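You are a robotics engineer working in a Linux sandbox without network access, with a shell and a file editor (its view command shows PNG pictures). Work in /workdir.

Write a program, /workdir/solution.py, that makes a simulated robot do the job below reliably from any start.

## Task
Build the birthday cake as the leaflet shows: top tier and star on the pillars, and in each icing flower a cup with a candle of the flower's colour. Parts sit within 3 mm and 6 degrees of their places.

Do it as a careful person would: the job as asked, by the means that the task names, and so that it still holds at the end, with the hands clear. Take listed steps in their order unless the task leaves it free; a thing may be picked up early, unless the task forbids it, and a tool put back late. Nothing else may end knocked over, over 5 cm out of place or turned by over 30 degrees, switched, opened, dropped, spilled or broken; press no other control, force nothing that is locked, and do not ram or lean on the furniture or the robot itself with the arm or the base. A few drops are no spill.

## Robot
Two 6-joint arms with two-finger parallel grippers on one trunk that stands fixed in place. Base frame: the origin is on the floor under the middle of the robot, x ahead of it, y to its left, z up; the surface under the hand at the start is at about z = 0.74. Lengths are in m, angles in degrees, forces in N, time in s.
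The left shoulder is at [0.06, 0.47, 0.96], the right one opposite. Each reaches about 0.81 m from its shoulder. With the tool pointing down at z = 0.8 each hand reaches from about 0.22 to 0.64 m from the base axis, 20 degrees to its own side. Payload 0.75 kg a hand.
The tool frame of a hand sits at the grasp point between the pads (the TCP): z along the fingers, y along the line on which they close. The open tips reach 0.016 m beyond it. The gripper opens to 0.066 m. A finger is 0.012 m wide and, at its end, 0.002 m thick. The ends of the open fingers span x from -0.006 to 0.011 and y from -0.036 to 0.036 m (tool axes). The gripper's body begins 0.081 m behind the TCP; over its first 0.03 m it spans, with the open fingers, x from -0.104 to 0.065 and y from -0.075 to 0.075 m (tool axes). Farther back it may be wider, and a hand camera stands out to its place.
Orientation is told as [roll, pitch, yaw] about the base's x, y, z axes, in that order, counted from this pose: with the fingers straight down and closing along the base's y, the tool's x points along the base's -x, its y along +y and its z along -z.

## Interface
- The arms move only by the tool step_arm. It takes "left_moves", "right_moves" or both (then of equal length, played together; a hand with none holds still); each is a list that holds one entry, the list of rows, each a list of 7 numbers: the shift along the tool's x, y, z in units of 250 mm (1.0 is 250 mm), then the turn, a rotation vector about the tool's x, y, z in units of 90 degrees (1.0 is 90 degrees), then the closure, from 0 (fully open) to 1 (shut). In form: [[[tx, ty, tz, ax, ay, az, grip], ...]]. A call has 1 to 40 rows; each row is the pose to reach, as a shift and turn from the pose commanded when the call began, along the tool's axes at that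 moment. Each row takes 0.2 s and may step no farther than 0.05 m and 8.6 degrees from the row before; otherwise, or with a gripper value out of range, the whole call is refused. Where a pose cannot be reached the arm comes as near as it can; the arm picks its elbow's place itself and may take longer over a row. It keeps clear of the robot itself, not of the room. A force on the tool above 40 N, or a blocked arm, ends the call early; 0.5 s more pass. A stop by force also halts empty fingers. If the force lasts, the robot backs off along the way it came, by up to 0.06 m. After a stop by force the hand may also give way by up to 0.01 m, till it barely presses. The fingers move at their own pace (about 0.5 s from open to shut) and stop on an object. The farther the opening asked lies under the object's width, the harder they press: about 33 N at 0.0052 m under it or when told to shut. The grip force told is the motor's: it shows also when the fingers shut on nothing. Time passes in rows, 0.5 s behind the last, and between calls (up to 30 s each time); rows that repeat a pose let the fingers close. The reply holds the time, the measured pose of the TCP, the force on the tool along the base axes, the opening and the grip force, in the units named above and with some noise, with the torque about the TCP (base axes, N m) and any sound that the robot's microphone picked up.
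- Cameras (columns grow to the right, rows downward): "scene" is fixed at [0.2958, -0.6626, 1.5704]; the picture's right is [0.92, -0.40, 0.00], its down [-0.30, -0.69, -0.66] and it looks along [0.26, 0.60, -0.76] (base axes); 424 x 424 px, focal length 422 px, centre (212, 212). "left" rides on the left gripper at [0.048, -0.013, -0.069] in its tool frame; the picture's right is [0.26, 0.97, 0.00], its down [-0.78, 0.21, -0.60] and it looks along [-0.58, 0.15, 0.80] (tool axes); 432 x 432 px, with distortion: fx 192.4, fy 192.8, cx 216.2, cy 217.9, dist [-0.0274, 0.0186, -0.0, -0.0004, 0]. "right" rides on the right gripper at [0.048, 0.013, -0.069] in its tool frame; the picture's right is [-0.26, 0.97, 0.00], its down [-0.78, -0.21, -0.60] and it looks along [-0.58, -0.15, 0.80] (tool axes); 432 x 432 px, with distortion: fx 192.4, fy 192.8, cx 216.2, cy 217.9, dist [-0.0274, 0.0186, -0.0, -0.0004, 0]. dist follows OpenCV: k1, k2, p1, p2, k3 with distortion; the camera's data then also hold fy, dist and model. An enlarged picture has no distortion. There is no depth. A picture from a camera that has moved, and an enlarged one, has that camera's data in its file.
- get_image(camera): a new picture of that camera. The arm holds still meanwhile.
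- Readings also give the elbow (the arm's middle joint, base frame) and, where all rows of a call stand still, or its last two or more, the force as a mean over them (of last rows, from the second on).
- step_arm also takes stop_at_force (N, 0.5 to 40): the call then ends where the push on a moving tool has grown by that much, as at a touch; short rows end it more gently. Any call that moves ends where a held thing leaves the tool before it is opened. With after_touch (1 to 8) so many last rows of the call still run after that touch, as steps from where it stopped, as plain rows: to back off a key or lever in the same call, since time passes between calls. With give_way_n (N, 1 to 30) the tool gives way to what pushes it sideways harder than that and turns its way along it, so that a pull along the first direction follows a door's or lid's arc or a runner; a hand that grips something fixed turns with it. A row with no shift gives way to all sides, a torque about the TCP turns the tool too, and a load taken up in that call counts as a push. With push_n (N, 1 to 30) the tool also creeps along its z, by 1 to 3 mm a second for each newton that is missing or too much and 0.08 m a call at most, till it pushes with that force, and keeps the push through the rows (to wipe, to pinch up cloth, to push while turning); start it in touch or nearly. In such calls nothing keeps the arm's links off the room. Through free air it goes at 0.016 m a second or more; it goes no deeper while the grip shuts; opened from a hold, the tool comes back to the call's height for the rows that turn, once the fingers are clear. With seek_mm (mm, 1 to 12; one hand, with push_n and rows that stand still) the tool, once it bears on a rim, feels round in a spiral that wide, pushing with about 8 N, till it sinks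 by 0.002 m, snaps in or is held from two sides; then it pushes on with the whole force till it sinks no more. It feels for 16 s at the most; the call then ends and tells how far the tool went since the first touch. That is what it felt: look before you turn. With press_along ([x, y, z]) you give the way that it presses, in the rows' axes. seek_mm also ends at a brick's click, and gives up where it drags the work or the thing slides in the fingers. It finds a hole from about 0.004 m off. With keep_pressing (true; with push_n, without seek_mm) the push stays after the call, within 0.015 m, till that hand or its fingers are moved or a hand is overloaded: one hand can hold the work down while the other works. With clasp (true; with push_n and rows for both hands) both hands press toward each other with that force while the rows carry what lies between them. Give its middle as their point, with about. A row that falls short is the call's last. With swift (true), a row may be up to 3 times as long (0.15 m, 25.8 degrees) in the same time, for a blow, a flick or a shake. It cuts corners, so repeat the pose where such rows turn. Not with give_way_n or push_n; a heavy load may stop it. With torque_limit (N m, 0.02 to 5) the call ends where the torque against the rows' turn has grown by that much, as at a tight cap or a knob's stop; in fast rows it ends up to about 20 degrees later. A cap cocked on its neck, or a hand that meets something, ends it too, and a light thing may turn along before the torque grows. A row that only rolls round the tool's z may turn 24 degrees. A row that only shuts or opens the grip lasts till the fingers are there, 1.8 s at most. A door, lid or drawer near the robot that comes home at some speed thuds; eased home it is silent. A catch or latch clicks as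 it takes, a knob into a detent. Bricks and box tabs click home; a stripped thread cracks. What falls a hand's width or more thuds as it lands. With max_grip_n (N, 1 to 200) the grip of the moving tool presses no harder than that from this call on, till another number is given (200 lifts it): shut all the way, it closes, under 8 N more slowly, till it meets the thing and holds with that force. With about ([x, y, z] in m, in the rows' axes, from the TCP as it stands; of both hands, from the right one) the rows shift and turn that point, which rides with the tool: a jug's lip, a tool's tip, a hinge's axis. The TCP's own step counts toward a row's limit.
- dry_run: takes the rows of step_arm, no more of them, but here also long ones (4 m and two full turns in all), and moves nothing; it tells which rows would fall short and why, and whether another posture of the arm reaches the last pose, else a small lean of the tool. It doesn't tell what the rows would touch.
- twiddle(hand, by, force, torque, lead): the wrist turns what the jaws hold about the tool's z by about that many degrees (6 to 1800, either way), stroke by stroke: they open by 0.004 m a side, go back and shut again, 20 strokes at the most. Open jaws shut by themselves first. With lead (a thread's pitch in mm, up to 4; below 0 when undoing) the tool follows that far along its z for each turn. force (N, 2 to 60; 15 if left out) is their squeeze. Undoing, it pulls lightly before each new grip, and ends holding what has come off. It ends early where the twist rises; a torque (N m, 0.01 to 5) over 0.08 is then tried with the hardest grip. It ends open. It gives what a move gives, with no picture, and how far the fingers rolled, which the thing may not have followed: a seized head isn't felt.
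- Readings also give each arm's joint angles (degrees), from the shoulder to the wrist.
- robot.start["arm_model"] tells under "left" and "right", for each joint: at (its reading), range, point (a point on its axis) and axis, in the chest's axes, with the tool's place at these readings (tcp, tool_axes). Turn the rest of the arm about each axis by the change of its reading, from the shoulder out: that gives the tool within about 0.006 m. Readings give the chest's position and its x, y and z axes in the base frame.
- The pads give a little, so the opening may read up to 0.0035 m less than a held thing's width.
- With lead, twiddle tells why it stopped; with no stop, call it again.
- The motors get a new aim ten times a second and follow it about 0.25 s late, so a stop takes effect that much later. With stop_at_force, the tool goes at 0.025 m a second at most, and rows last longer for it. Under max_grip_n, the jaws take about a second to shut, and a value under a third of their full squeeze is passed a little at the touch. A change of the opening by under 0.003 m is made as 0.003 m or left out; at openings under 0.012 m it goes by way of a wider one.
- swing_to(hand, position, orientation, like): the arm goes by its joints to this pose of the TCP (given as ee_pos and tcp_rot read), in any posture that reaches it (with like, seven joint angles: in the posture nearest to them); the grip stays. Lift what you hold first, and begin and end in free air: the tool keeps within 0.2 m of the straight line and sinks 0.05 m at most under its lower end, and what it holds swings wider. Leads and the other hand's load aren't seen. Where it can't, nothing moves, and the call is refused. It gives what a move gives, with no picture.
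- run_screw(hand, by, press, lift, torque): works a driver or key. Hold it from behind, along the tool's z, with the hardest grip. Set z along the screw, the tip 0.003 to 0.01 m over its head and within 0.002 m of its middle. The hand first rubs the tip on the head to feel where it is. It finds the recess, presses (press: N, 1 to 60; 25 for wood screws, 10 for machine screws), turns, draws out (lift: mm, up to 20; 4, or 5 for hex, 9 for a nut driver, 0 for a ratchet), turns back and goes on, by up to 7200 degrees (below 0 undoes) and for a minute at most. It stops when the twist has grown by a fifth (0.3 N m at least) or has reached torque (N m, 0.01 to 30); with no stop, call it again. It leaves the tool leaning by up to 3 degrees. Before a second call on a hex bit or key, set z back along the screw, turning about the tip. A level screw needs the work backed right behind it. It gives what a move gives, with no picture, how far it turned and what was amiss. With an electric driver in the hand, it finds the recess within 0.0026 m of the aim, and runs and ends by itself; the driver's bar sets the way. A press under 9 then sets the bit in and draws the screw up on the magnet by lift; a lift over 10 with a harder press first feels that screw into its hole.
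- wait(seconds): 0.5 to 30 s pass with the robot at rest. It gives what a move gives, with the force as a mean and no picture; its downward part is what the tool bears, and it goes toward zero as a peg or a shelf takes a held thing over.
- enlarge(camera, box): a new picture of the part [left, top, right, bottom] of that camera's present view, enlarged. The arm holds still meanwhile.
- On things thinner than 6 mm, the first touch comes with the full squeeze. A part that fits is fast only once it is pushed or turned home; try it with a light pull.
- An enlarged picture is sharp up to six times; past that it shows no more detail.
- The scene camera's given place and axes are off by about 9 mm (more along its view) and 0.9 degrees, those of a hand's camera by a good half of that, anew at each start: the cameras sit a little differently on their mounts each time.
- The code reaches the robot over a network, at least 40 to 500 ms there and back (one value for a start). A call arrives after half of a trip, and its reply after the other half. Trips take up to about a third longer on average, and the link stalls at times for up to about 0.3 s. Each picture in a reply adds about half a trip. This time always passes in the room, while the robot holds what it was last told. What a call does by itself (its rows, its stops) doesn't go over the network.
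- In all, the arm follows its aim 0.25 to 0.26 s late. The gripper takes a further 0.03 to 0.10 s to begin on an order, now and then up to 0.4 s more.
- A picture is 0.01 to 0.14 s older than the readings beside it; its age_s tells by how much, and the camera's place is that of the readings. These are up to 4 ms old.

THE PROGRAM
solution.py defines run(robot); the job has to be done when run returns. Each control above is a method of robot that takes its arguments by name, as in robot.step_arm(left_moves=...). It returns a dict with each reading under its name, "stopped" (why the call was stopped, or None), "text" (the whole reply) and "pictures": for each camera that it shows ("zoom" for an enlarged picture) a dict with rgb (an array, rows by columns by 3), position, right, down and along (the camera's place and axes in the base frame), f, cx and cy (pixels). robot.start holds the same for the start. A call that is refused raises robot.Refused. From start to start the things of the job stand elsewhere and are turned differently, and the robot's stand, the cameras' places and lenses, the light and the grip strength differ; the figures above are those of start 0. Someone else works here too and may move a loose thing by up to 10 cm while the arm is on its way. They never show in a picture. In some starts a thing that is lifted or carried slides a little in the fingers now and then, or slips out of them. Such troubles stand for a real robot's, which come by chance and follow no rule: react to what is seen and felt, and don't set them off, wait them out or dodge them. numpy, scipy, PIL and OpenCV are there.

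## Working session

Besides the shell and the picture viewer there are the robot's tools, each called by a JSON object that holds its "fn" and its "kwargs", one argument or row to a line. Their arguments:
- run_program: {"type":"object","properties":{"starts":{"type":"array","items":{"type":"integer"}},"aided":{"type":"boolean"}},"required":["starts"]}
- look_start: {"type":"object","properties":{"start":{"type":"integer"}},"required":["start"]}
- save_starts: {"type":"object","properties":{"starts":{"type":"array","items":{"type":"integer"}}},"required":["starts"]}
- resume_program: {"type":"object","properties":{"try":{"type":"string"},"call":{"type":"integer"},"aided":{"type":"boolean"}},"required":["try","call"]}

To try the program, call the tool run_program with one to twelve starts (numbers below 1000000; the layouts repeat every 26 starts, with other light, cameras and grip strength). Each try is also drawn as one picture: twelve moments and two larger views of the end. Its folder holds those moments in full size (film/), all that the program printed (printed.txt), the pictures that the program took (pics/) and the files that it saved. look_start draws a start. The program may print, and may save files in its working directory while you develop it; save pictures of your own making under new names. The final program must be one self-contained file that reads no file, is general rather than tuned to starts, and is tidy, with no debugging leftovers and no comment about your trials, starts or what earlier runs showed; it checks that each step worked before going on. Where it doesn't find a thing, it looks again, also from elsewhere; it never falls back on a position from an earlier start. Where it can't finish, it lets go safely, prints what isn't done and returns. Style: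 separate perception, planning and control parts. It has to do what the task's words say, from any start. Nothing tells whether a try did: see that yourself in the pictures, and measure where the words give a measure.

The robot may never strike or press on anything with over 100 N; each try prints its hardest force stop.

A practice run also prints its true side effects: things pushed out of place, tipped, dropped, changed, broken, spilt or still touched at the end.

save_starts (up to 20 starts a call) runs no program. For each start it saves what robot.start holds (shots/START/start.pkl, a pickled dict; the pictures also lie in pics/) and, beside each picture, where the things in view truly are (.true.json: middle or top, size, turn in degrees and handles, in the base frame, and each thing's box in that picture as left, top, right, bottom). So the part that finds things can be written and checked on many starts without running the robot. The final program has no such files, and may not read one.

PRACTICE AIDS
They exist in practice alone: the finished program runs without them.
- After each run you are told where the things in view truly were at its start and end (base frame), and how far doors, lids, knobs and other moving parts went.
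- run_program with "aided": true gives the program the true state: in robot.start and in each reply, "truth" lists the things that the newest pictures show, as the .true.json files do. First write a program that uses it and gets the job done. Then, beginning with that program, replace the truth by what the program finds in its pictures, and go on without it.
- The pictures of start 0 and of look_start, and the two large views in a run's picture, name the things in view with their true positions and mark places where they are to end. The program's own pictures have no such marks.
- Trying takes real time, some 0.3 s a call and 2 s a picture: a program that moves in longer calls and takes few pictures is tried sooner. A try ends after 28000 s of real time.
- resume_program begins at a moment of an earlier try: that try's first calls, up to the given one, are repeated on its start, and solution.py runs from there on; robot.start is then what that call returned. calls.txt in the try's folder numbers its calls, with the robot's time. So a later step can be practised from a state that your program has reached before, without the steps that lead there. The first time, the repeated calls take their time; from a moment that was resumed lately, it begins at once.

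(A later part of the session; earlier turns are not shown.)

```bash
cd /workdir; cat src/j_handling.py
```

```text
# ======================================================================================
# The job: handling the parts and the cake
# ======================================================================================

class Handler:
    """Takes the parts, puts them in or lays them down, and pushes the cake."""

    def __init__(self, scout):
        self.scout, self.pilot, self.rig, self.world = scout, scout.pilot, scout.rig, scout.world

    def take(self, transfer):
        """Takes a loose part, and lifts it."""
        rig, arm, part, grip = self.rig, transfer.arm, transfer.part, transfer.grip
        self.pilot.make_way(arm, part.centre)
        rig.open(arm, grip.opening)
        self.pilot.hover(arm, on_its_rest(part) @ transfer.grasp, part.kind.rise)
        self.scout.confirm(arm, part)
        if not self.seize(transfer, part.pose, -Z):
            self.let_go(arm, grip.opening, part.kind.rise)
            raise Lost(part, "could not be taken")
        self.world.loose.remove(part)
        rig.lift(arm, part.kind.rise, 0.008)

    def seize(self, transfer, pose, ahead):
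        """Brings the open fingers round a part at a pose and shuts them; returns whether they hold it."""
        arm, part, goal = transfer.arm, transfer.part, pose @ transfer.grasp
        if self.rig.approach(arm, PADS, goal, ahead) > 4 * MM:
            LOG('blocked', part.name, difference(arm.tool, goal))
            return False
        self.rig.shut(arm, part.kind.squeeze)
        LOG('gripped', part.name, difference(arm.tool, goal), arm.opening)
        if transfer.grip.is_met_at(arm.opening):
            within_pads = difference(inverse(arm.tool) @ goal, np.eye(4)) * [1, 0, 1, 0, 1, 0]
            arm.load, arm.grip, arm.hold = part, transfer.grip, twist(within_pads) @ inverse(transfer.grasp)
        return arm.load is part

    def hand_over(self, giving):
        """Passes the held part to the other hand, in the air."""
        rig, giver, part = self.rig, giving.arm, giving.part
        taking, pose = self.meet(giving)
        taker = taking.arm
        rig.open(taker, taking.grip.opening)
        taken = self.seize(taking, pose, (pose @ taking.grasp)[:3, 2])
        leaving = giver if taken else taker
        rig.open(leaving, (giving if taken else taking).grip.opening)
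        rig.line(leaving, leaving.tool @ STAND_OFF)
        self.pilot.go_home(leaving)
        if not taken:
            raise Trouble(f"the {part.name} could not be handed over")

    def meet(self, giving):
        """Brings the empty hand before the part in the other one; returns how and where it is to take it."""
        giver, part, taking, taker = giving.arm, giving.part, giving.sequel, giving.sequel.arm
        self.pilot.go_home(taker)
        self.rig.open(taker, taking.grip.opening)
        self.pilot.hover(giver, giving.goal @ inverse(giver.hold), 0.0)
        for _ in range(3):
            self.pilot.hover(taker, part.pose @ taking.grasp @ STAND_OFF, 0.0)
            mismatch = self.scout.measure_offered(giver, taker)
            taking = easiest(self.rig.arms, self.world, lambda planner: planner.receiving(giving))
            change = difference(part.pose @ taking.grasp @ STAND_OFF, taker.tool)
            LOG('meet', change, float(taking.cost))
            if length(change[:3]) < 12 * MM and length(change[3:]) < 12 * DEG:
                return taking, shift(mismatch) @ part.pose
        raise Trouble(f"the hands could not be brought together at the {part.name}")

    def let_go(self, arm, opening, rise):
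        self.rig.open(arm, opening)
        self.rig.lift(arm, rise)

    def lay(self, transfer):
        """Lays the held part down, and sees where it has come to rest."""
        arm, part = transfer.arm, transfer.part
        tool = shift(1 * MM * Z) @ transfer.goal @ inverse(arm.hold)
        self.pilot.make_way(arm, tool[:3, 3])
        self.pilot.hover(arm, tool, part.kind.rise)
        self.rig.approach(arm, PADS, tool)
        LOG('laid', difference(arm.tool, tool))
        part.pose = shift((transfer.goal - part.pose)[2, 3] * Z) @ part.pose
        part.was_laid, arm.load = True, None
        self.world.loose.append(part)
        self.let_go(arm, arm.grip.opening, part.kind.rise)
        self.scout.confirm(arm, part)

    def put(self, transfer):
        """Puts the held part in its place, and sees that it sits."""
        arm, part, place = transfer.arm, transfer.part, transfer.place
        turned = self.align(transfer)
        if not self.insert(arm, place, turned):
            self.rig.line(arm, shift(part.kind.rise * Z) @ self.world.seat(place) @ turned @ inverse(arm.hold))
            raise Trouble(f"the {place} did not go in")
        part.pose, place.part = self.world.seat(place) @ turned, part
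        self.let_go(arm, arm.grip.opening, part.kind.rise)
        self.scout.check_seat(place)

    def align(self, transfer):
        """Brings the held part over its place, seen by both cameras; returns its turn in the place."""
        arm, part, place, rise = transfer.arm, transfer.part, transfer.place, transfer.part.kind.rise
        watcher, cake = self.rig.other(arm), self.world.cake
        for _ in range(3):
            turned = turn(Z, yaw_of(transfer.goal) - yaw_of(cake.pose))
            self.pilot.hover(arm, transfer.goal @ inverse(arm.hold), rise)
            self.scout.post_watcher(arm, place)
            self.scout.measure_held(arm, place)
            planned = self.world.seat(place) @ turned
            transfer = easiest(self.rig.arms, self.world, lambda planner: planner.onward(arm, [place], planned))
            change = difference(shift(rise * Z) @ transfer.goal, part.pose)
            clear = room(watcher, watcher.q, letting_go(arm, transfer.goal @ inverse(arm.hold))) > 0
            if clear and length(change[:3]) < 10 * MM and length(change[3:]) < 8 * DEG:
                return turn(Z, yaw_of(transfer.goal) - yaw_of(cake.pose))
        raise Trouble(f"the {part.name} could not be brought over its place")

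    def insert(self, arm, place, turned):
        """Feeds the held part down into its place; returns whether it went in."""
        rig, part, depth = self.rig, arm.load, place.kind.depth

        def over_seat(height):
            return shift(height * Z) @ self.world.seat(place) @ turned

        for gap in (0.013, 0.009):
            rig.line(arm, over_seat(depth + gap) @ inverse(arm.hold))
        self.scout.measure_held(arm, place, thorough=True)
        LOG('aligned', difference(part.pose, over_seat(depth + gap)))
        if lean_of(part.pose) > 4 * DEG:
            return False
        tip, point = part.kind.tip, apply(arm.hold, part.kind.tip)
        if not rig.aim_at(arm, point, apply(over_seat(depth), tip)):
            return False
        left = rig.feed(arm, point, apply(over_seat(-1 * MM), tip), 0.004) - 1 * MM
        LOG('in', left / MM, difference(part.pose, over_seat(0)))
        return left < 0.45 * depth

    def push(self, push):
        """Slides the cake by its foil, and sees where it has got to."""
        rig, arm, ahead, cake = self.rig, push.arm, unit(push.way), self.world.cake
        back = shift(-PUSH_GAP * ahead)
        self.pilot.go_home(rig.other(arm))
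        rig.shut(arm)
        self.pilot.hover(arm, back @ push.tool, PUSH_RISE)
        if rig.approach(arm, FINGERTIP, back @ push.tool) < 3 * MM:
            left = rig.feed(arm, FINGERTIP, apply(push.tool, FINGERTIP) + push.way, 0.01, ahead, 0.02)
            self.world.move_cake(shift(ahead * max(0.0, length(push.way) - left - 2 * MM)) @ cake.pose)
            rig.line(arm, back @ arm.tool)
        rig.lift(arm, PUSH_RISE)
        rig.open(arm, FULL_OPENING)
        self.scout.locate_cake(arm)
```

```bash
cd /workdir; cat src/i_scout.py
```

```text
# ======================================================================================
# The job: getting about, and looking for things
# ======================================================================================

class CakeMoved(Trouble):
    """The cake is not where it was."""


class Pilot:
    """Leads the arms through the free room."""

    def __init__(self, rig, world):
        self.rig, self.world = rig, world
        self.site = None    # the tool pose of the latest fine work

    def obstacles(self, arm):
        return self.world.around() + self.world.unseen + arm_things(self.rig.other(arm))

    def go(self, arm, goal):
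        """Goes to a posture; the other arm makes way if it has to, unless it is showing a part."""
        other = self.rig.other(arm)
        if np.abs(goal - arm.q).max() < 1 * DEG:
            return
        if other.load and goal is not arm.home:
            return self.travel(arm, goal)
        with contextlib.suppress(NoWay):
            if room(arm, goal, arm_things(other)) > 0.01:
                return self.travel(arm, goal)
        self.travel(other, other.home)
        self.travel(arm, goal)

    def travel(self, arm, goal):
        self.rig.travel(arm, route(arm, goal, self.obstacles(arm)))

    def go_home(self, arm):
        self.go(arm, arm.home)

    @contextlib.contextmanager
    def keeping_high(self):
        """Keeps the hands above all that may lie on the table unseen."""
        low_things = Thing("low things", LOW_THINGS, np.eye(4))
        for arm in self.rig.arms:
            if room(arm, arm.q, [low_things]) < 0:
                self.go_home(arm)
        self.world.unseen.append(low_things)
        try:
            yield
        finally:
            self.world.unseen.remove(low_things)

    def hover(self, arm, tool, height):
        """Goes to a height over a tool pose, ready for fine work."""
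        self.site = tool
        arm.guess_command()
        self.go(arm, arm.postures(shift(height * Z) @ tool))
        self.rig.resume(arm)

    def go_to_look(self, arm, postures):
        """Goes to one of the first few postures that can be reached."""
        for q in itertools.islice(postures, 0, 16, 4):
            with contextlib.suppress(NoWay):
                return self.go(arm, q)
        raise NoWay(f"the {arm.hand} camera cannot be brought to look there")

    def face(self, arm, target, distances):
        """Brings the camera to look steeply down at a point."""
        q, eyes = viewpoints(arm, target, distances)
        cost = travel_time(q, arm.q) + 2 * np.maximum(0, 0.8 - unit(eyes - target)[:, 2])
        self.go_to_look(arm, (q[index] for index in first_with_room(arm, q, cost, self.obstacles(arm))))

    def watch(self, arm, points, steepness, other_eyes=(), distances=(0.15, 0.19, 0.24), reserved=()):
        """Brings the camera to where points show well, and not as they do from other eyes.

        The arm stays out of the reserved room, which is given as things.
        """
        obstacles = [*self.obstacles(arm), *reserved]
        scenery = self.world.things() + arm_things(self.rig.other(arm))[:3]
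        self.go_to_look(arm, good_viewpoints(arm, points, distances, steepness, obstacles, scenery, other_eyes))

    def nearest_arm(self, point):
        """The arm on the side of a point; the other one is sent out of its way."""
        arm = min(self.rig.arms, key=lambda arm: length(arm.kinematics.shoulder - point))
        self.make_way(arm, point)
        return arm

    def make_way(self, arm, point):
        if length(self.rig.other(arm).tool[:3, 3] - point) < 0.35:
            self.go_home(self.rig.other(arm))


SURVEY_DISTANCES = [(0.26, 0.33), (0.21, 0.26), (0.3, 0.38), (0.18, 0.22), (0.24, 0.3), (0.2, 0.34)]


class Scout:
    """Finds the things on the table, and finds them again."""

    def __init__(self, pilot):
        self.pilot, self.rig, self.world = pilot, pilot.rig, pilot.world

    def calibrate(self):
        """Finds the cake, and learns the errors of both arms by looking at it from all sides."""
        pilot, cake, (left, right) = self.pilot, self.world.cake, self.rig.arms
        calibration = Calibration(self.rig.arms)
        for arm in self.rig.arms:
            self.rig.open(arm, FULL_OPENING)
            pilot.go_home(arm)
        self.search_cake(right, calibration)
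        self.world.unseen.append(Thing("backdrop", BACKDROP, shift(X * cake.pose[0, 3])))
        for arm, wanted in ((right, 9), (left, 10), (right, 1)):
            got = 0
            for _ in range(3):
                for q in varied_viewpoints(arm, cake.pose[:3, 3], pilot.obstacles(arm), wanted - got):
                    pilot.go(arm, q)
                    view = self.rig.picture(arm, cake.pose[:3, 3], 0.11)
                    got += self.take_sighting(arm, calibration, view, cake.pose[:3, 3], 0.06)
                if got >= 0.8 * wanted:
                    break
                self.search_cake(arm, calibration)
            else:
                raise Trouble(f"the {arm.hand} arm could not be calibrated")
            LOG('calibrated', arm.hand, got, len(calibration.cakes))
            pilot.go_home(arm)
        self.world.cake_home = cake.pose[:3, 3].copy()

    def search_cake(self, arm, calibration):
        for x, y in ((0.42, -0.1), (0.54, -0.08), (0.45, 0.08), (0.45, -0.28), (0.32, 0.0), (0.62, 0.1)):
            target = np.array([x, y, CAKE_TOP])
            self.pilot.face(arm, target, (0.3, 0.36))
            if self.take_sighting(arm, calibration, self.rig.picture(arm), target, 0.25):
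                return
        raise Trouble("the cake was not found")

    def take_sighting(self, arm, calibration, view, around, spread):
        cake = self.world.cake
        match, rough = cake_by_colour([view], around, spread)
        guess = sight_cake(view, facing_like(rough, cake.pose)) if match > 0.35 else None
        if guess:
            earlier = sum(sighting[0] is arm for sighting in calibration.sightings)
            allowed = max(0.012, 0.05 - 0.01 * earlier)
            moved = cake.pose is None or length(guess.thing.pose[:3, 3] - cake.pose[:3, 3]) > allowed
            calibration.add(arm, view, guess, moved)
            cake.pose = calibration.solve()
        return guess is not None

    def overview(self, middle, spread, distances, count):
        """Views from above of a square of the table."""
        middle, views = np.r_[middle[:2], BOARD_TOP], []
        arm = self.pilot.nearest_arm(middle)
        for q in covering_viewpoints(arm, middle, spread, distances, self.pilot.obstacles(arm), count):
            self.pilot.go(arm, q)
            views.append(self.rig.picture(arm))
        LOG('overview', *views)
        return views

    def survey(self, distances, fallen):
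        """Looks over the table on both sides of the cake, and examines what may be a missing part."""
        world, views = self.world, []
        for side in (1, -1):
            views += self.overview(world.cake.pose[:3, 3] + 0.32 * side * Y, 0.24, distances, 5)
        if not world.named("board"):
            world.fixtures += find_fixtures(views, world.cake)
            LOG('fixtures', *[f.name for f in world.fixtures[1:]])
        if world.named("leaflet"):
            world.unseen = [thing for thing in world.unseen if thing.name != "backdrop"]
        for step in sorted(world.steps, key=lambda step: -step[0].kind.shape.radius):
            if world.missing(step[0]) > 0:
                self.gather(step[0], views, (0.15, -0.75), (0.9, 0.75), fallen)

    def gather(self, place, views, low, high, fallen=False):
        """Examines what looks like a missing part for a place, till none is missing."""
        misses = 0
        for vote, point in candidates(views, self.world, place.name, place.colour, low, high, fallen):
            if self.world.missing(place) <= 0 or misses == 4:
                break
            if clearance(self.world.loose, point) > 2 * MM:
                part = self.examine(place.name, point)
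                LOG('examined', place, float(vote), point / MM, part and part.colour, part is not None)
                if part:
                    self.world.loose.append(part)
                misses += part is None

    def examine(self, name, point, spread=0.012):
        """The part that close views from several sides show at a point, or None."""
        kind, world, views = KINDS[name], self.world, []
        arm = self.pilot.nearest_arm(point)
        for steepness in (0.8, 0.7, 0.55, 0.7):
            try:
                self.pilot.watch(arm, point[None] + 5 * MM * Z, steepness, [view.eye for view in views[-2:]])
            except NoWay:
                return None
            views.append(self.rig.picture(arm, point, kind.shape.radius + spread))
            if len(views) > 1:
                guess = fit_part(name, resting_poses(world, kind, point), views[-3:], world.things(), spread)
                part, middle = guess.thing, apply(guess.thing.pose, kind.middle)
                LOG('  fit', guess)
                if guess.score > 0.68 and length((middle - point)[:2]) < 1.5 * spread:
                    LOG('examine', *views, extra=[part])
                    part.colour = colour_of(part, views) if name == "candle" else None
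                    return part if clearance(world.loose, part.centre) > 2 * MM else None
                if guess.score < 0.4:
                    break
                point = middle
        LOG('examine', *views, extra=[part])
        return None

    def locate_cake(self, arm):
        """Finds the cake again, with all that sits on it, after it has been moved."""
        world, views = self.world, []
        for distances, spread in (((0.2, 0.25), 0.03), ((0.28, 0.34), 0.14), ((0.28, 0.34), 0.2), ((0.2, 0.25), 0.2)):
            expected = world.cake.pose
            self.pilot.watch(arm, apply(expected, FLOWERS), 0.85, [view.eye for view in views[-1:]], distances)
            views.append(self.rig.picture(arm, expected[:3, 3], 0.09 + spread))
            match, rough = cake_by_colour(views[-2:], expected[:3, 3], spread)
            if match > 0.3:
                world.move_cake(facing_like(rough, expected))
                for tolerance in (4 * MM, 1.5 * MM):
                    guess = Guess(world.cake, (4, 4, 0.3), (0.05, 0.05, 4), pivot=world.cake.pose[:3, 3])
                    self.refit([guess], views[-1:], tolerance)
                LOG('cake', float(match), guess, difference(world.cake.pose, expected), views[-1])
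                if guess.score > 0.5 and guess.seen > 80:
                    return
                world.move_cake(expected)
        raise Trouble("the cake was not found")

    def refit(self, guesses, views, tolerance):
        """Refines guesses; seated parts that are not among them go along with the cake."""
        world, before = self.world, self.world.cake.pose
        refine(guesses, views, world.things() + [arm.load for arm in self.rig.arms if arm.load], tolerance)
        for part in set(world.seated()) - {guess.thing for guess in guesses}:
            part.pose = world.cake.pose @ inverse(before) @ part.pose

    def confirm(self, arm, part):
        """Checks that a loose part is still where it was seen, and corrects its pose."""
        view = self.rig.picture(arm, part.centre, part.shape.radius + 8 * MM)
        guess = fit_again(part, [view], self.world.around([part]))
        LOG('confirm', guess, difference(guess.thing.pose, part.pose), view)
        if guess.seen > 20 and guess.score < 0.55:
            raise Lost(part, "is no longer where it was")
        part.pose = guess.thing.pose

    def both_views(self, part, place):
        """What the two cameras show of a part and the place for it."""
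        middle = (part.centre + self.world.seat(place)[:3, 3]) / 2
        return [self.rig.picture(arm, middle, max(0.055, part.shape.radius + 0.015)) for arm in self.rig.arms]

    def measure(self, guess, place, views):
        """Refines a guess of a part together with what bears it in its place."""
        cake = self.world.cake
        bases = [Guess(cake, (1, 1, 0.3), (0.05, 0.05, 0.5), pivot=cake.pose[:3, 3])]
        if place.support:
            bases.append(Guess(place.support.part, (1, 1, 0.5), 0.5))
        self.refit([guess] + bases, views, 1.2 * MM)
        LOG('measure', *[x for g in [guess] + bases for x in (g, g.departure())], *views[-2:])
        if sum(base.seen for base in bases) > 40 and all(base.score < 0.35 for base in bases):
            raise CakeMoved("the cake is no longer where it was")

    def post_watcher(self, arm, place, other_eyes=()):
        """Brings the other camera to see a held part over its place, across the plane in which it can swing."""
        part, seat = arm.load, self.world.seat(place)
        shown = apply(seat, part.kind.watched)
        in_plane = shown.mean(0) + np.cross(arm.tool[:3, 1], Z)
        lowered = letting_go(arm, shift((seat - part.pose)[2, 3] * Z) @ arm.tool)
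        self.pilot.watch(self.rig.other(arm), shown, 0.5, [arm.eye, in_plane, *other_eyes],
                         (0.17, 0.21, 0.26, 0.32), lowered)

    def measure_held(self, arm, place, thorough=False):
        """Measures a held part and its place; if thorough, from a further side where two views leave doubt."""
        part, views = arm.load, []
        for _ in range(1 + thorough):
            if views:
                self.post_watcher(arm, place, [self.rig.other(arm).eye])
            views += self.both_views(part, place)
            part.pose = fit_held(part, arm.tool, views, self.world.things()).thing.pose
            guess = Guess(part, (2, 0.7, 2), (1.5, 4, 1.5), arm.tool[:3, :3], apply(arm.tool, PADS))
            self.measure(guess, place, views)
            LOG('slid', difference(part.pose, arm.tool @ arm.hold), 'doubt', float(guess.doubt(part.kind.tip) / MM))
            if guess.score > 0.5 and guess.doubt(part.kind.tip) < 0.33 * MM:
                break
        if guess.score < 0.4:
            raise Trouble(f"the {part.name} does not show well in the fingers")
        arm.hold = inverse(arm.tool) @ part.pose

    def measure_offered(self, giver, taker):
        """Measures a part in one hand; returns the shift to where the other arm has it."""
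        part = giver.load
        views = [self.rig.picture(arm, part.centre, part.shape.radius + 0.015) for arm in (giver, taker)]
        guess, mismatch = fit_offered(part, giver.tool, *views)
        LOG('offered', guess, difference(guess.thing.pose, part.pose), mismatch / MM, *views, extra=[guess.thing])
        if guess.score < 0.6:
            raise Trouble(f"the {part.name} does not show well in the fingers")
        part.pose, giver.hold = guess.thing.pose, inverse(giver.tool) @ guess.thing.pose
        return mismatch

    def check_seat(self, place):
        """Sees that a place's part sits as it should; if not, it counts as loose or lost."""
        part, expected = place.part, place.part.pose
        for look in range(3):
            part.pose = expected
            if look:
                self.surround(apply(expected, part.kind.middle))
            guess = Guess(part, 2, 3)
            self.measure(guess, place, self.both_views(part, place))
            if guess.score > 0.45 and self.world.is_seated(place):
                return
        self.world.vacate(place)
        if guess.score < 0.6:
            raise Lost(part, "is not seen in its place")
        self.world.loose.append(part)
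        raise Trouble(f"the {place} does not sit right")

    def surround(self, point):
        """Brings both cameras to look at a point from new sides."""
        eyes = [arm.eye for arm in self.rig.arms]
        for arm in self.rig.arms:
            self.pilot.watch(arm, point[None], 0.6, eyes[-2:])
            eyes.append(arm.eye)

    def inspect(self):
        """Looks over the finished cake, and sees that the upper parts are still in place."""
        world, views = self.world, []
        for _ in range(2):
            self.surround(world.cake.pose[:3, 3] + 0.06 * Z)
            views += [self.rig.picture(arm, world.cake.pose[:3, 3] + 0.05 * Z, 0.1) for arm in self.rig.arms]
        self.refit([Guess(world.cake, (2, 2, 0.3), (0.05, 0.05, 2), pivot=world.cake.pose[:3, 3])], views, 2 * MM)
        for place in world.places:
            guess = Guess(Part(place.name, place.part.pose), 2, 3)
            refine([guess], views, world.around([place.part]), 2 * MM)
            LOG('inspect', place, guess, difference(guess.thing.pose, world.seat(place))[:3] / MM, float(lean_of(guess.thing.pose) / DEG))
            if place.name not in ("pillar", "cup") and guess.score < 0.4:
                self.check_seat(place)
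        LOG('inspected', *views)

    def search(self, part):
        """Looks for a part that was lost: where it was last, round about, and all over the table."""
        world, point = self.world, apply(part.pose, part.kind.middle)
        place = next(place for place in world.places if (place.name, place.colour) == (part.name, part.colour))
        if point[2] < BOARD_TOP + 0.04 and (found := self.examine(part.name, point)):
            world.loose.append(found)
        for spread, distances in ((0.13, (0.18, 0.22)), (0.25, (0.24, 0.3))):
            if world.missing(place) > 0:
                views = self.overview(point, spread, distances, 4)
                self.gather(place, views, point[:2] - 1.3 * spread, point[:2] + 1.3 * spread, True)
```

```bash
cd /workdir; cat src/g_moves.py
```

```text
# ======================================================================================
# Planning: how a part is taken and put, and how the cake is brought within reach
# ======================================================================================

def awkwardness(q):
    """A cost for postures in which the arm is hard to control."""
    return (np.maximum(0, 50 - q[..., 2] / DEG) ** 2 / 400 + np.maximum(0, 35 - q[..., 4] / DEG) ** 2 / 300
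            + np.maximum(0, np.abs(q[..., 3]) / DEG - 80) / 60
            + np.maximum(0, np.abs(q[..., 5]) / DEG - 155) / 20)


class Stations:
    """Short paths of tool poses along which an arm might work, with their costs.

    Each pose of a path has its own obstacles. A cost is a lower bound until the room along
    its path is checked; slack is taken off the safety margins.
    """

    def __init__(self, arm, paths, scenes, opening, slack=0.0):
        self.arm, self.paths, self.scenes, self.opening, self.slack = arm, paths, scenes, opening, slack
        self.q = np.full(paths.shape[:-2] + (6,), np.nan)
        downward = paths[..., 0, 2, 2] < 0.1
        self.q[downward] = arm.kinematics.joints(paths[downward])
        cost = awkwardness(self.q).mean(-1) + length(np.diff(self.q, axis=-2)).sum(-1)
        self.cost, self.checked = np.where(np.isnan(cost), np.inf, cost), np.zeros(cost.shape, bool)

    @classmethod
    def from_above(cls, arm, tools, obstacles, opening, rise, slack=0.0):
        paths = shift(np.outer([0, rise / 2, rise], Z)) @ tools[..., None, :, :]
        return cls(arm, paths, [obstacles] * 3, opening, slack)

    @classmethod
    def from_behind(cls, arm, tools, obstacles, opening, slack=0.0):
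        return cls(arm, tools[..., None, :, :] @ np.array([np.eye(4), STAND_OFF]), [obstacles] * 2, opening, slack)

    def check(self, merit, count=40):
        """Checks the room at the unchecked stations of least finite merit."""
        merit = np.where(self.checked, np.inf, merit).ravel()
        which = np.argsort(merit)[:min(count, np.isfinite(merit).sum())]
        self.checked.flat[which] = True
        q, least = self.q.reshape(self.cost.size, -1, 6)[which], np.full(len(which), 5 * MM)
        for level, stride in [(0, 11), (0, 1)] + [(level, 3) for level in range(1, q.shape[1])]:
            left = least >= -self.slack
            if left.any():
                spare = room(self.arm, q[left, level], self.scenes[level], self.opening, 5 * MM, stride)
                least[left] = np.minimum(least[left], spare)
        self.cost.flat[which] += np.where(least < -self.slack, np.inf, (1 - least / (5 * MM)) ** 2)

    def best(self, limit=np.inf, extra=0.0):
        """Index of the cheapest station with room, or None if it costs more than a limit."""
        while (merit := self.cost + extra).min() < limit:
            index = np.unravel_index(merit.argmin(), merit.shape)
            if self.checked[index]:
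                return index
            self.check(np.where(merit < limit, merit, np.inf))
        return None

    def assortment(self, limit):
        """The indices of the cheapest station with room in every third row, as far as it is under a limit."""
        rows = np.arange(0, len(self.cost), 3)
        wanted = np.isin(np.arange(len(self.cost)), rows)[:, None] & (self.cost < limit)
        self.check(np.where(wanted, self.cost, np.inf), wanted.sum())
        return [(row, self.cost[row].argmin()) for row in rows if self.cost[row].min() < limit]


def cheapest(first, second, limit, symmetry=0):
    """The pair of stations in one row that costs least, under a limit: its cost and indices, or None.

    With a symmetry, only columns that lie an equal part of a whole turn apart go together.
    """
    def mates(costs):
        if not symmetry:
            return costs.min(1, keepdims=True)
        return np.tile(costs.reshape(len(costs), symmetry, -1).min(1), symmetry)

    while (total := first.cost + mates(second.cost)).min() < limit:
        one = np.unravel_index(total.argmin(), total.shape)
        alone = np.full(total.shape, np.inf)
        alone[one] = 0
        other = np.unravel_index((second.cost + mates(alone)).argmin(), second.cost.shape)
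        if first.checked[one] and second.checked[other]:
            return total[one], one, other
        for own, partner in ((first, second), (second, first)):
            merit = own.cost + mates(partner.cost)
            if not own.checked.flat[merit.argmin()]:
                own.check(np.where(merit < limit, merit, np.inf))
    return None


class Transfer:
    """How an arm takes a part (a grip, and the tool in the part's frame) and where it goes.

    It goes to a place on the cake, or is passed on at the goal by a sequel of the other arm,
    which may have places to put it in. With neither, it is laid at the goal to be taken anew.
    """

    def __init__(self, arm, part, grip, grasp, goal=None, place=None, cost=0.0):
        self.arm, self.part, self.grip, self.grasp = arm, part, grip, grasp
        self.goal, self.place, self.cost = goal, place, cost
        self.sequel, self.places_ahead = None, []


class Push:
    """One straight push on the cake's foil with shut fingers: the tool at the touch, and the way."""

    def __init__(self, arm, tool, way):
        self.arm, self.tool, self.way = arm, tool, way


def steepest(poses, grasps):
    """For each row of grasps and each pose of a part, the tool pose that is most upright."""
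    columns = np.einsum("pi,rsi->rps", poses[:, 2, :3], grasps[..., :3, 2]).argmin(-1)
    return poses @ np.take_along_axis(grasps, columns[..., None, None], 1)


def on_its_rest(part):
    """A part's pose, lifted onto the surface under it where it was measured a little too low."""
    sunk = np.array([TABLE_Z, BOARD_TOP, CAKE_TOP]) - apply(part.pose, part.shape.corners)[:, 2].min()
    return shift(Z * sunk[sunk < 3 * MM].max(initial=0.0)) @ part.pose


def laying_poses(world, part):
    """Poses in which a part may be laid on a free spot of a board, or of the table between the arms."""
    kind = part.kind
    x, y = combinations([-0.05, 0.0, 0.05], [-0.09, -0.045, 0.0, 0.045, 0.09])
    spots = [apply(board.pose, np.c_[x, y, 0 * x]) for board in world.named("board")]
    x, y = combinations(np.arange(0.26, 0.43, 0.04), np.arange(-0.12, 0.13, 0.04))
    on_table = np.c_[x, y, 0 * x + TABLE_Z]
    spots.append(on_table[clearance(world.named("board", "cake", "leaflet"), on_table, 0.1) > kind.shape.radius + 0.015])
    spots, others = np.vstack(spots), [thing for thing in world.loose if thing is not part]
    spots = spots[clearance(others, spots + 0.01 * Z, 0.1) > kind.shape.radius + 0.015]
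    lying = shift(-apply(kind.stances[0], kind.shape.centre) * [1, 1, 0]) @ kind.stances[0]
    yaws = [-15, 0, 15, 165, 180, 195] if kind.rolls else range(0, 360, 20)    # not towards the table's edge
    return (shift(spots)[:, None] @ turn(Z, np.radians(yaws)) @ lying).reshape(-1, 4, 4)


GRAZE = shift(2 * MM * Z)                 # the fingertips may graze the surface that a part rests on
STAND_OFF = shift(-0.035 * Z)             # in a hand-over, a hand comes and goes along its fingers
FINGERTIP = np.array([PAD_X, 0, 16 * MM])
PUSH_GAP, PUSH_RISE = 0.01, 0.03          # the fingers come down and go up this far from the foil
WITHIN_REACH = np.array([0.41, -0.02])    # where the cake's flowers are easiest for the two arms


class Planner:
    """Chooses the next move for the world as it stands, under a limit of cost.

    Slack is taken off the safety margins; to reach a cornered part, a leeway is too.
    """

    def __init__(self, arms, world, limit, slack=0.0, leeway=0.0):
        self.arms, self.world, self.limit, self.slack, self.leeway = arms, world, limit, slack, leeway
        self.taking, self.putting = functools.cache(self.taking), functools.cache(self.putting)

    def next_move(self, places):
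        """A transfer or a push that helps to fill one of the places, or None."""
        parts = sorted(self.world.parts_for(places[0]), key=lambda part: -self.nearness(part))
        return (self.direct(places, parts) or first_answer(self.handover(places, part) for part in parts)
                or self.roundabout(places, parts) or self.push(WITHIN_REACH, 0.06) or self.clear_cake())

    def wary(self, stations):
        """The stations, made dearer where they are like poses at which something has failed."""
        for failed in self.world.failures:
            near = length(stations.paths[..., :3, 3] - failed[:3, 3]) < 12 * MM
            near[near] = (stations.paths[near][:, :3, :3] * failed[:3, :3]).sum((1, 2)) > 1 + 2 * np.cos(20 * DEG)
            stations.cost += 0.6 * near.any(-1)
        return stations

    # ---- Transfers

    def taking(self, arm, part, grip):
        stations = Stations.from_above(arm, GRAZE @ on_its_rest(part) @ grip.grasps, self.world.around([part]),
                                       grip.opening, part.kind.rise, self.slack + self.leeway)
        stations.cost += grip.cost
        return self.wary(stations)

    def putting(self, arm, place, grip):
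        return Stations.from_above(arm, self.world.cake.pose @ place.local @ grip.grasps, self.world.around(),
                                   grip.opening, place.kind.rise, self.slack - 1.5 * MM)

    def nearness(self, part):
        """A bonus for a part that lies in the way of the cake."""
        here = self.world.cake.pose[:2, 3]
        return 0.8 * (length(part.centre[:2] - np.linspace(here, WITHIN_REACH, 5)).min() < FOIL_RADIUS + 0.06)

    @staticmethod
    def remoteness(arm, goal, place):
        """A bonus for the far pillars, to which the near ones would bar the way."""
        return 25 * (place.name == "pillar") * length(goal[:3, 3] - arm.kinematics.shoulder)

    def direct(self, places, parts):
        """The best transfer of one of the parts to one of the places, or None."""
        best, bound = None, np.inf
        for arm, part, place in itertools.product(self.arms, parts, places):
            goal = self.world.cake.pose @ place.local
            bias = -self.nearness(part) - self.remoteness(arm, goal, place)
            for grip in part.kind.grips:
                taking = self.taking(arm, part, grip)
                limit = min(self.limit, bound - bias)
                found = taking.cost.min() < limit and cheapest(
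                    taking, self.putting(arm, place, grip), limit, part.kind.symmetry)
                if found:
                    cost, one, other = found
                    turned = goal @ turn(Z, grip.sides[other[1]] - grip.sides[one[1]])
                    best, bound = Transfer(arm, part, grip, grip.grasps[one], turned, place, cost), cost + bias
        return best

    def holds(self, arm, part):
        """The ways in which an arm holds a part, or can take it just to pass it on."""
        if arm.load is part:
            yield Transfer(arm, part, arm.grip, inverse(arm.hold))
        for grip in part.kind.other_grips if part in self.world.loose else ():
            taking = self.taking(arm, part, grip)
            for index in taking.assortment(self.limit):
                yield Transfer(arm, part, grip, grip.grasps[index], cost=taking.cost[index])

    def receptions(self, arm, kind, places):
        """For each grip, rows of its grasps by which an arm could put a part in, if any, and their costs."""
        for grip in kind.grips:
            costs = np.where(np.arange(len(grip.grasps)) % 3 | len(places), np.inf, grip.cost)
            for putting in (self.putting(arm, place, grip) for place in places):
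                for index in putting.assortment(self.limit):
                    costs[index[0]] = min(costs[index[0]], putting.cost[index] + grip.cost)
            if np.isfinite(costs).any():
                yield grip, grip.grasps[np.isfinite(costs)], costs[np.isfinite(costs), None]

    def handover(self, places, part):
        """A good way to pass a part through the air to an arm that can put it in one of the places, or None.

        Without places, any grasp of the other arm will do.
        """
        offers = []
        for giver, taker in itertools.permutations(self.arms):
            for grip, grasps, costs in self.receptions(taker, part.kind, places):
                for offer in self.holds(giver, part):
                    fingers = hand_things(offer.grasp, offer.grip.opening)
                    spare = hand_room(grasps[:, ::3], fingers, grip.opening, 6 * MM, 3)
                    total = costs + np.where(spare > 2 * MM, (1 - spare / (6 * MM)) ** 2, np.inf)
                    best = np.unravel_index(total.argmin(), total.shape)
                    offer.cost += total[best]
                    offer.sequel, offer.places_ahead = Transfer(taker, part, grip, grasps[:, ::3][best]), places
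                    offers.append(offer)
        offers = sorted((offer for offer in offers if offer.cost < self.limit), key=lambda offer: offer.cost)
        return first_answer(self.meeting(offer) for offer in offers[:12])

    def meeting(self, giving):
        """The transfer with a goal in the air at which both arms are at ease and have room, or None."""
        taking, obstacles = giving.sequel, self.world.around([giving.part])
        x, y, z, heading, tilt, spin = combinations(
            (0.34, 0.42, 0.5), (-0.06, 0.0, 0.06), (0.96, 1.03), np.arange(-150, 151, 25) * DEG,
            np.arange(25, 86, 15) * DEG, np.arange(0, 360, 20) * DEG)
        poses = shift(np.c_[x, y, z]) @ tool_attitude(heading, tilt, spin) @ inverse(giving.grasp)
        give, take = (Stations.from_behind(own.arm, poses[:, None] @ own.grasp, obstacles, own.grip.opening, -4 * MM)
                      for own in (giving, taking))
        for stations in (give, take):
            self.wary(stations).cost += (1 + stations.paths[..., 0, 2, 2]) ** 2 / 2
        for _ in range(8):
            if not (found := cheapest(give, take, self.limit)):
                return None
            index = found[1]
            giver = arm_things(giving.arm, give.q[index][0], giving.grip.width)
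            if room(taking.arm, take.q[index], giver, taking.grip.opening).min() > 1.5 * MM:
                giving.goal = poses[index[0]]
                return giving
            give.cost[index] = np.inf
        return None

    def receiving(self, giving):
        """The best way for an arm to take a part from the other hand, with little turning, or None."""
        giver, taker, part, offers = giving.arm, giving.sequel.arm, giving.part, []
        obstacles = (self.world.around() + arm_things(giver, giver.q, giver.opening)
                     + hand_things(giver.tool, giver.grip.opening))
        for grip, grasps, costs in self.receptions(taker, part.kind, giving.places_ahead):
            stations = Stations.from_behind(taker, part.pose @ grasps, obstacles, grip.opening, self.slack)
            stations.cost += costs + 5 * np.nan_to_num(travel_time(stations.q[..., -1, :], taker.q))
            if index := stations.best(self.limit + 1):
                offers.append(Transfer(taker, part, grip, grasps[index], cost=stations.cost[index]))
        return min(offers, key=lambda offer: offer.cost, default=None)

    def roundabout(self, places, parts):
        """A way to lay one of the parts where an arm can take it and put it in, or None."""
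        arms = sorted(self.arms, key=lambda arm: length(arm.kinematics.shoulder - parts[0].centre))
        return first_answer(self.relay(part, arm, grip, row) for arm in arms if not parts[0].kind.rolls
                            for grip, row in self.wishes(arm, places) for part in parts)

    def wishes(self, arm, places):
        """Grips, each with a row of its grasps, by which an arm could put in a part that it finds laid down."""
        kind = places[0].kind
        for place, grip in itertools.product(places, kind.grips[::-1]):
            lean = lean_of(TOOL_DOWN @ steepest(kind.stances[0][None], grip.grasps))
            extra = np.where(lean < 47 * DEG, 0.5 * lean, np.inf)
            if index := self.putting(arm, place, grip).best(self.limit / 2, extra):
                yield grip, index[0]

    def relay(self, part, taker=None, wanted=None, row=None):
        """The best way to lay a part elsewhere: for an arm to take it by a wanted grip, if one is given."""
        kind, obstacles, best, limit = part.kind, self.world.around([part]), None, self.limit + 1.5
        grips = [(arm, grip) for arm in self.arms for grip in kind.grips + kind.other_grips
                 if self.taking(arm, part, grip).best(self.limit)]
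        if not grips:
            return None
        poses = laying_poses(self.world, part)
        if taker:
            tools = steepest(poses, wanted.grasps[[row]])[0]
            afterwards = Stations.from_above(taker, GRAZE @ tools, obstacles, wanted.opening, kind.rise, self.slack)
            givers = np.min([length(poses[:, :3, 3] - arm.kinematics.shoulder) for arm, _ in grips], axis=0)
            afterwards.check(afterwards.cost + np.maximum(0, givers - 0.6) * 10, 200)
            costs = np.where(afterwards.checked, afterwards.cost, np.inf)
        else:
            costs = np.where(poses[:, 2, 3] > BOARD_TOP - 2 * MM, 0.0, np.inf)
        poses, costs = poses[costs < self.limit / 2], costs[costs < self.limit / 2]
        for arm, grip in grips if len(poses) else ():
            tools = steepest(poses, grip.grasps)
            laying = Stations.from_above(arm, GRAZE @ GRAZE @ tools, obstacles, grip.opening, kind.rise)
            laying.cost += costs
            if found := cheapest(self.taking(arm, part, grip), laying, limit):
                limit, one, other = found
                goal = tools[other] @ inverse(grip.grasps[one])
                best = Transfer(arm, part, grip, grip.grasps[one], goal, None, limit)
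        return best

    def onward(self, arm, places, planned=None):
        """The best way on for a held part: to one of the places, with little turning of the hand."""
        part, offers = arm.load, []
        for place in places:
            seat, symmetry = self.world.seat(place), part.kind.symmetry
            turns = SIDES[::len(SIDES) // symmetry] if symmetry else SIDES
            first = 0 if symmetry else yaw_of(part.pose if planned is None else planned) - yaw_of(seat)
            goals = seat @ turn(Z, first + turns)
            stations = Stations.from_above(arm, goals @ inverse(arm.hold), self.world.around(),
                                           arm.grip.opening, part.kind.rise, self.slack)
            away = np.nan_to_num(travel_time(stations.q[:, -1], arm.q))
            if index := self.wary(stations).best(self.limit, 4 * np.minimum(away, 0.1) + 0.3 * away):
                offers.append(Transfer(arm, part, arm.grip, None, goals[index], place, stations.cost[index]))
        return min(offers, key=lambda offer: offer.cost - self.remoteness(arm, offer.goal, offer.place), default=None)

    def setting_down(self, arm):
        """The best way to lay a held part down anywhere: as it rests, or else with the hand upright."""
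        part, poses = arm.load, laying_poses(self.world, arm.load)
        grasps = turn(Z, SIDES[::18] if part.name == "star" else SIDES) @ inverse(arm.hold)
        upright = shift(poses[:, :3, 3]) @ tool_attitude(yaw_of(poses), 0.0)
        fingers = apply(np.array(finger_poses(np.eye(4), arm.grip.opening)), FINGER.corners)
        carried = np.vstack([apply(arm.hold, part.shape.corners), *fingers])
        surfaces = apply(poses, part.shape.corners)[..., 2].min(1)
        for tools in (steepest(poses, grasps[None])[0], upright):
            tools = shift(np.outer(surfaces - apply(tools, carried)[..., 2].min(1), Z)) @ tools
            stations = Stations.from_above(arm, GRAZE @ tools, self.world.around(),
                                           arm.grip.opening, part.kind.rise, self.slack)
            if index := self.wary(stations).best(self.limit):
                return Transfer(arm, part, arm.grip, None, tools[index] @ arm.hold, None, stations.cost[index])
        return None

    def clear_cake(self):
        """A transfer that takes a part out of the cake's way, or None."""
        return first_answer(self.relay(part) for part in self.world.loose
                     if self.nearness(part) and part.centre[2] < BOARD_TOP and not part.was_laid)

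    # ---- Pushes

    def push(self, target, longest):
        """The push that brings the cake nearest to a point, or None."""
        here, others = self.world.cake.pose[:3, 3] * [1, 1, 0], self.world.fixtures + self.world.loose
        distances = np.arange(0, longest + MM, 0.01)
        ways = apply(turn(Z, np.arange(0, 360, 10) * DEG), np.outer(distances, X))
        rims = (here + ways)[:, :, None] + circle(FOIL_RADIUS, (TABLE_Z + 6 * MM) * Z)
        spare = clearance(others, rims).min(2)
        if not self.slack:    # leave room for the fingers to push it away from a board again
            spare = np.minimum(spare, clearance(self.world.named("board"), rims, 0.06).min(2) - 0.03)
        free = np.minimum.accumulate(spare >= np.minimum(spare[:, :1] - 0.5 * MM, 4 * MM + 0.1 * distances), 1)
        gains = free * (length(target[:2] - here[:2]) - length(target[:2] - (here + ways)[..., :2]))
        for heading in np.argsort(-gains.max(1))[:(gains.max(1) > 4 * MM).sum()]:
            way = ways[heading, gains[heading].argmax()]
            offers = [(stations.cost[index], Push(stations.arm, stations.paths[index][0], way))
                      for stations in (self.pushing(arm, way) for arm in self.arms if not arm.load)
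                      if (index := stations.best(self.limit))]
            if offers:
                return min(offers, key=lambda offer: offer[0])[1]
        return None

    def pushing(self, arm, way):
        """Stations at which the shut fingertips push the cake's foil along a way."""
        cake, ahead = self.world.cake.pose, unit(way)
        veer, tilt, spin = combinations(
            np.arange(-75, 76, 15) * DEG, np.arange(25, 61, 5) * DEG, np.arange(4) * 90 * DEG)
        touch = cake[:3, 3] * [1, 1, 0] - ahead * (FOIL_RADIUS + 2 * MM) + (TABLE_Z + 6 * MM) * Z
        tools = shift(touch) @ tool_attitude(bearing(way) + veer, tilt, spin) @ shift(-FINGERTIP)
        back, up, none = -PUSH_GAP * ahead, PUSH_RISE * Z, np.zeros(3)
        offsets, scenes = [], []
        for moved, aside in ((none, none), (way / 2, none), (way, none), (none, back), (none, back + up), (way, back + up)):
            offsets.append(moved + aside)
            scenes.append([Thing("icing", ICING, thing.pose) if thing.name == "cake" and not aside.any() else thing
                           for thing in self.world.around(cake=shift(moved) @ cake)])
        stations = Stations(arm, shift(np.array(offsets)) @ tools[:, None], scenes, 1 * MM)
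        stations.cost = np.nan_to_num(awkwardness(stations.q).max(-1), nan=np.inf, posinf=np.inf) + 0.2 * veer ** 2
        return self.wary(stations)


def easiest(arms, world, question):
    """The first answer to a question from planners that put up with more and more."""
    for patience in ((2.2,), (3.5, 1.5 * MM), (7.0, 3.5 * MM), (11.0, 3.5 * MM, 3 * MM)):
        if answer := question(Planner(arms, world, *patience)):
            return answer
    raise Trouble("no move was found that has room")
```

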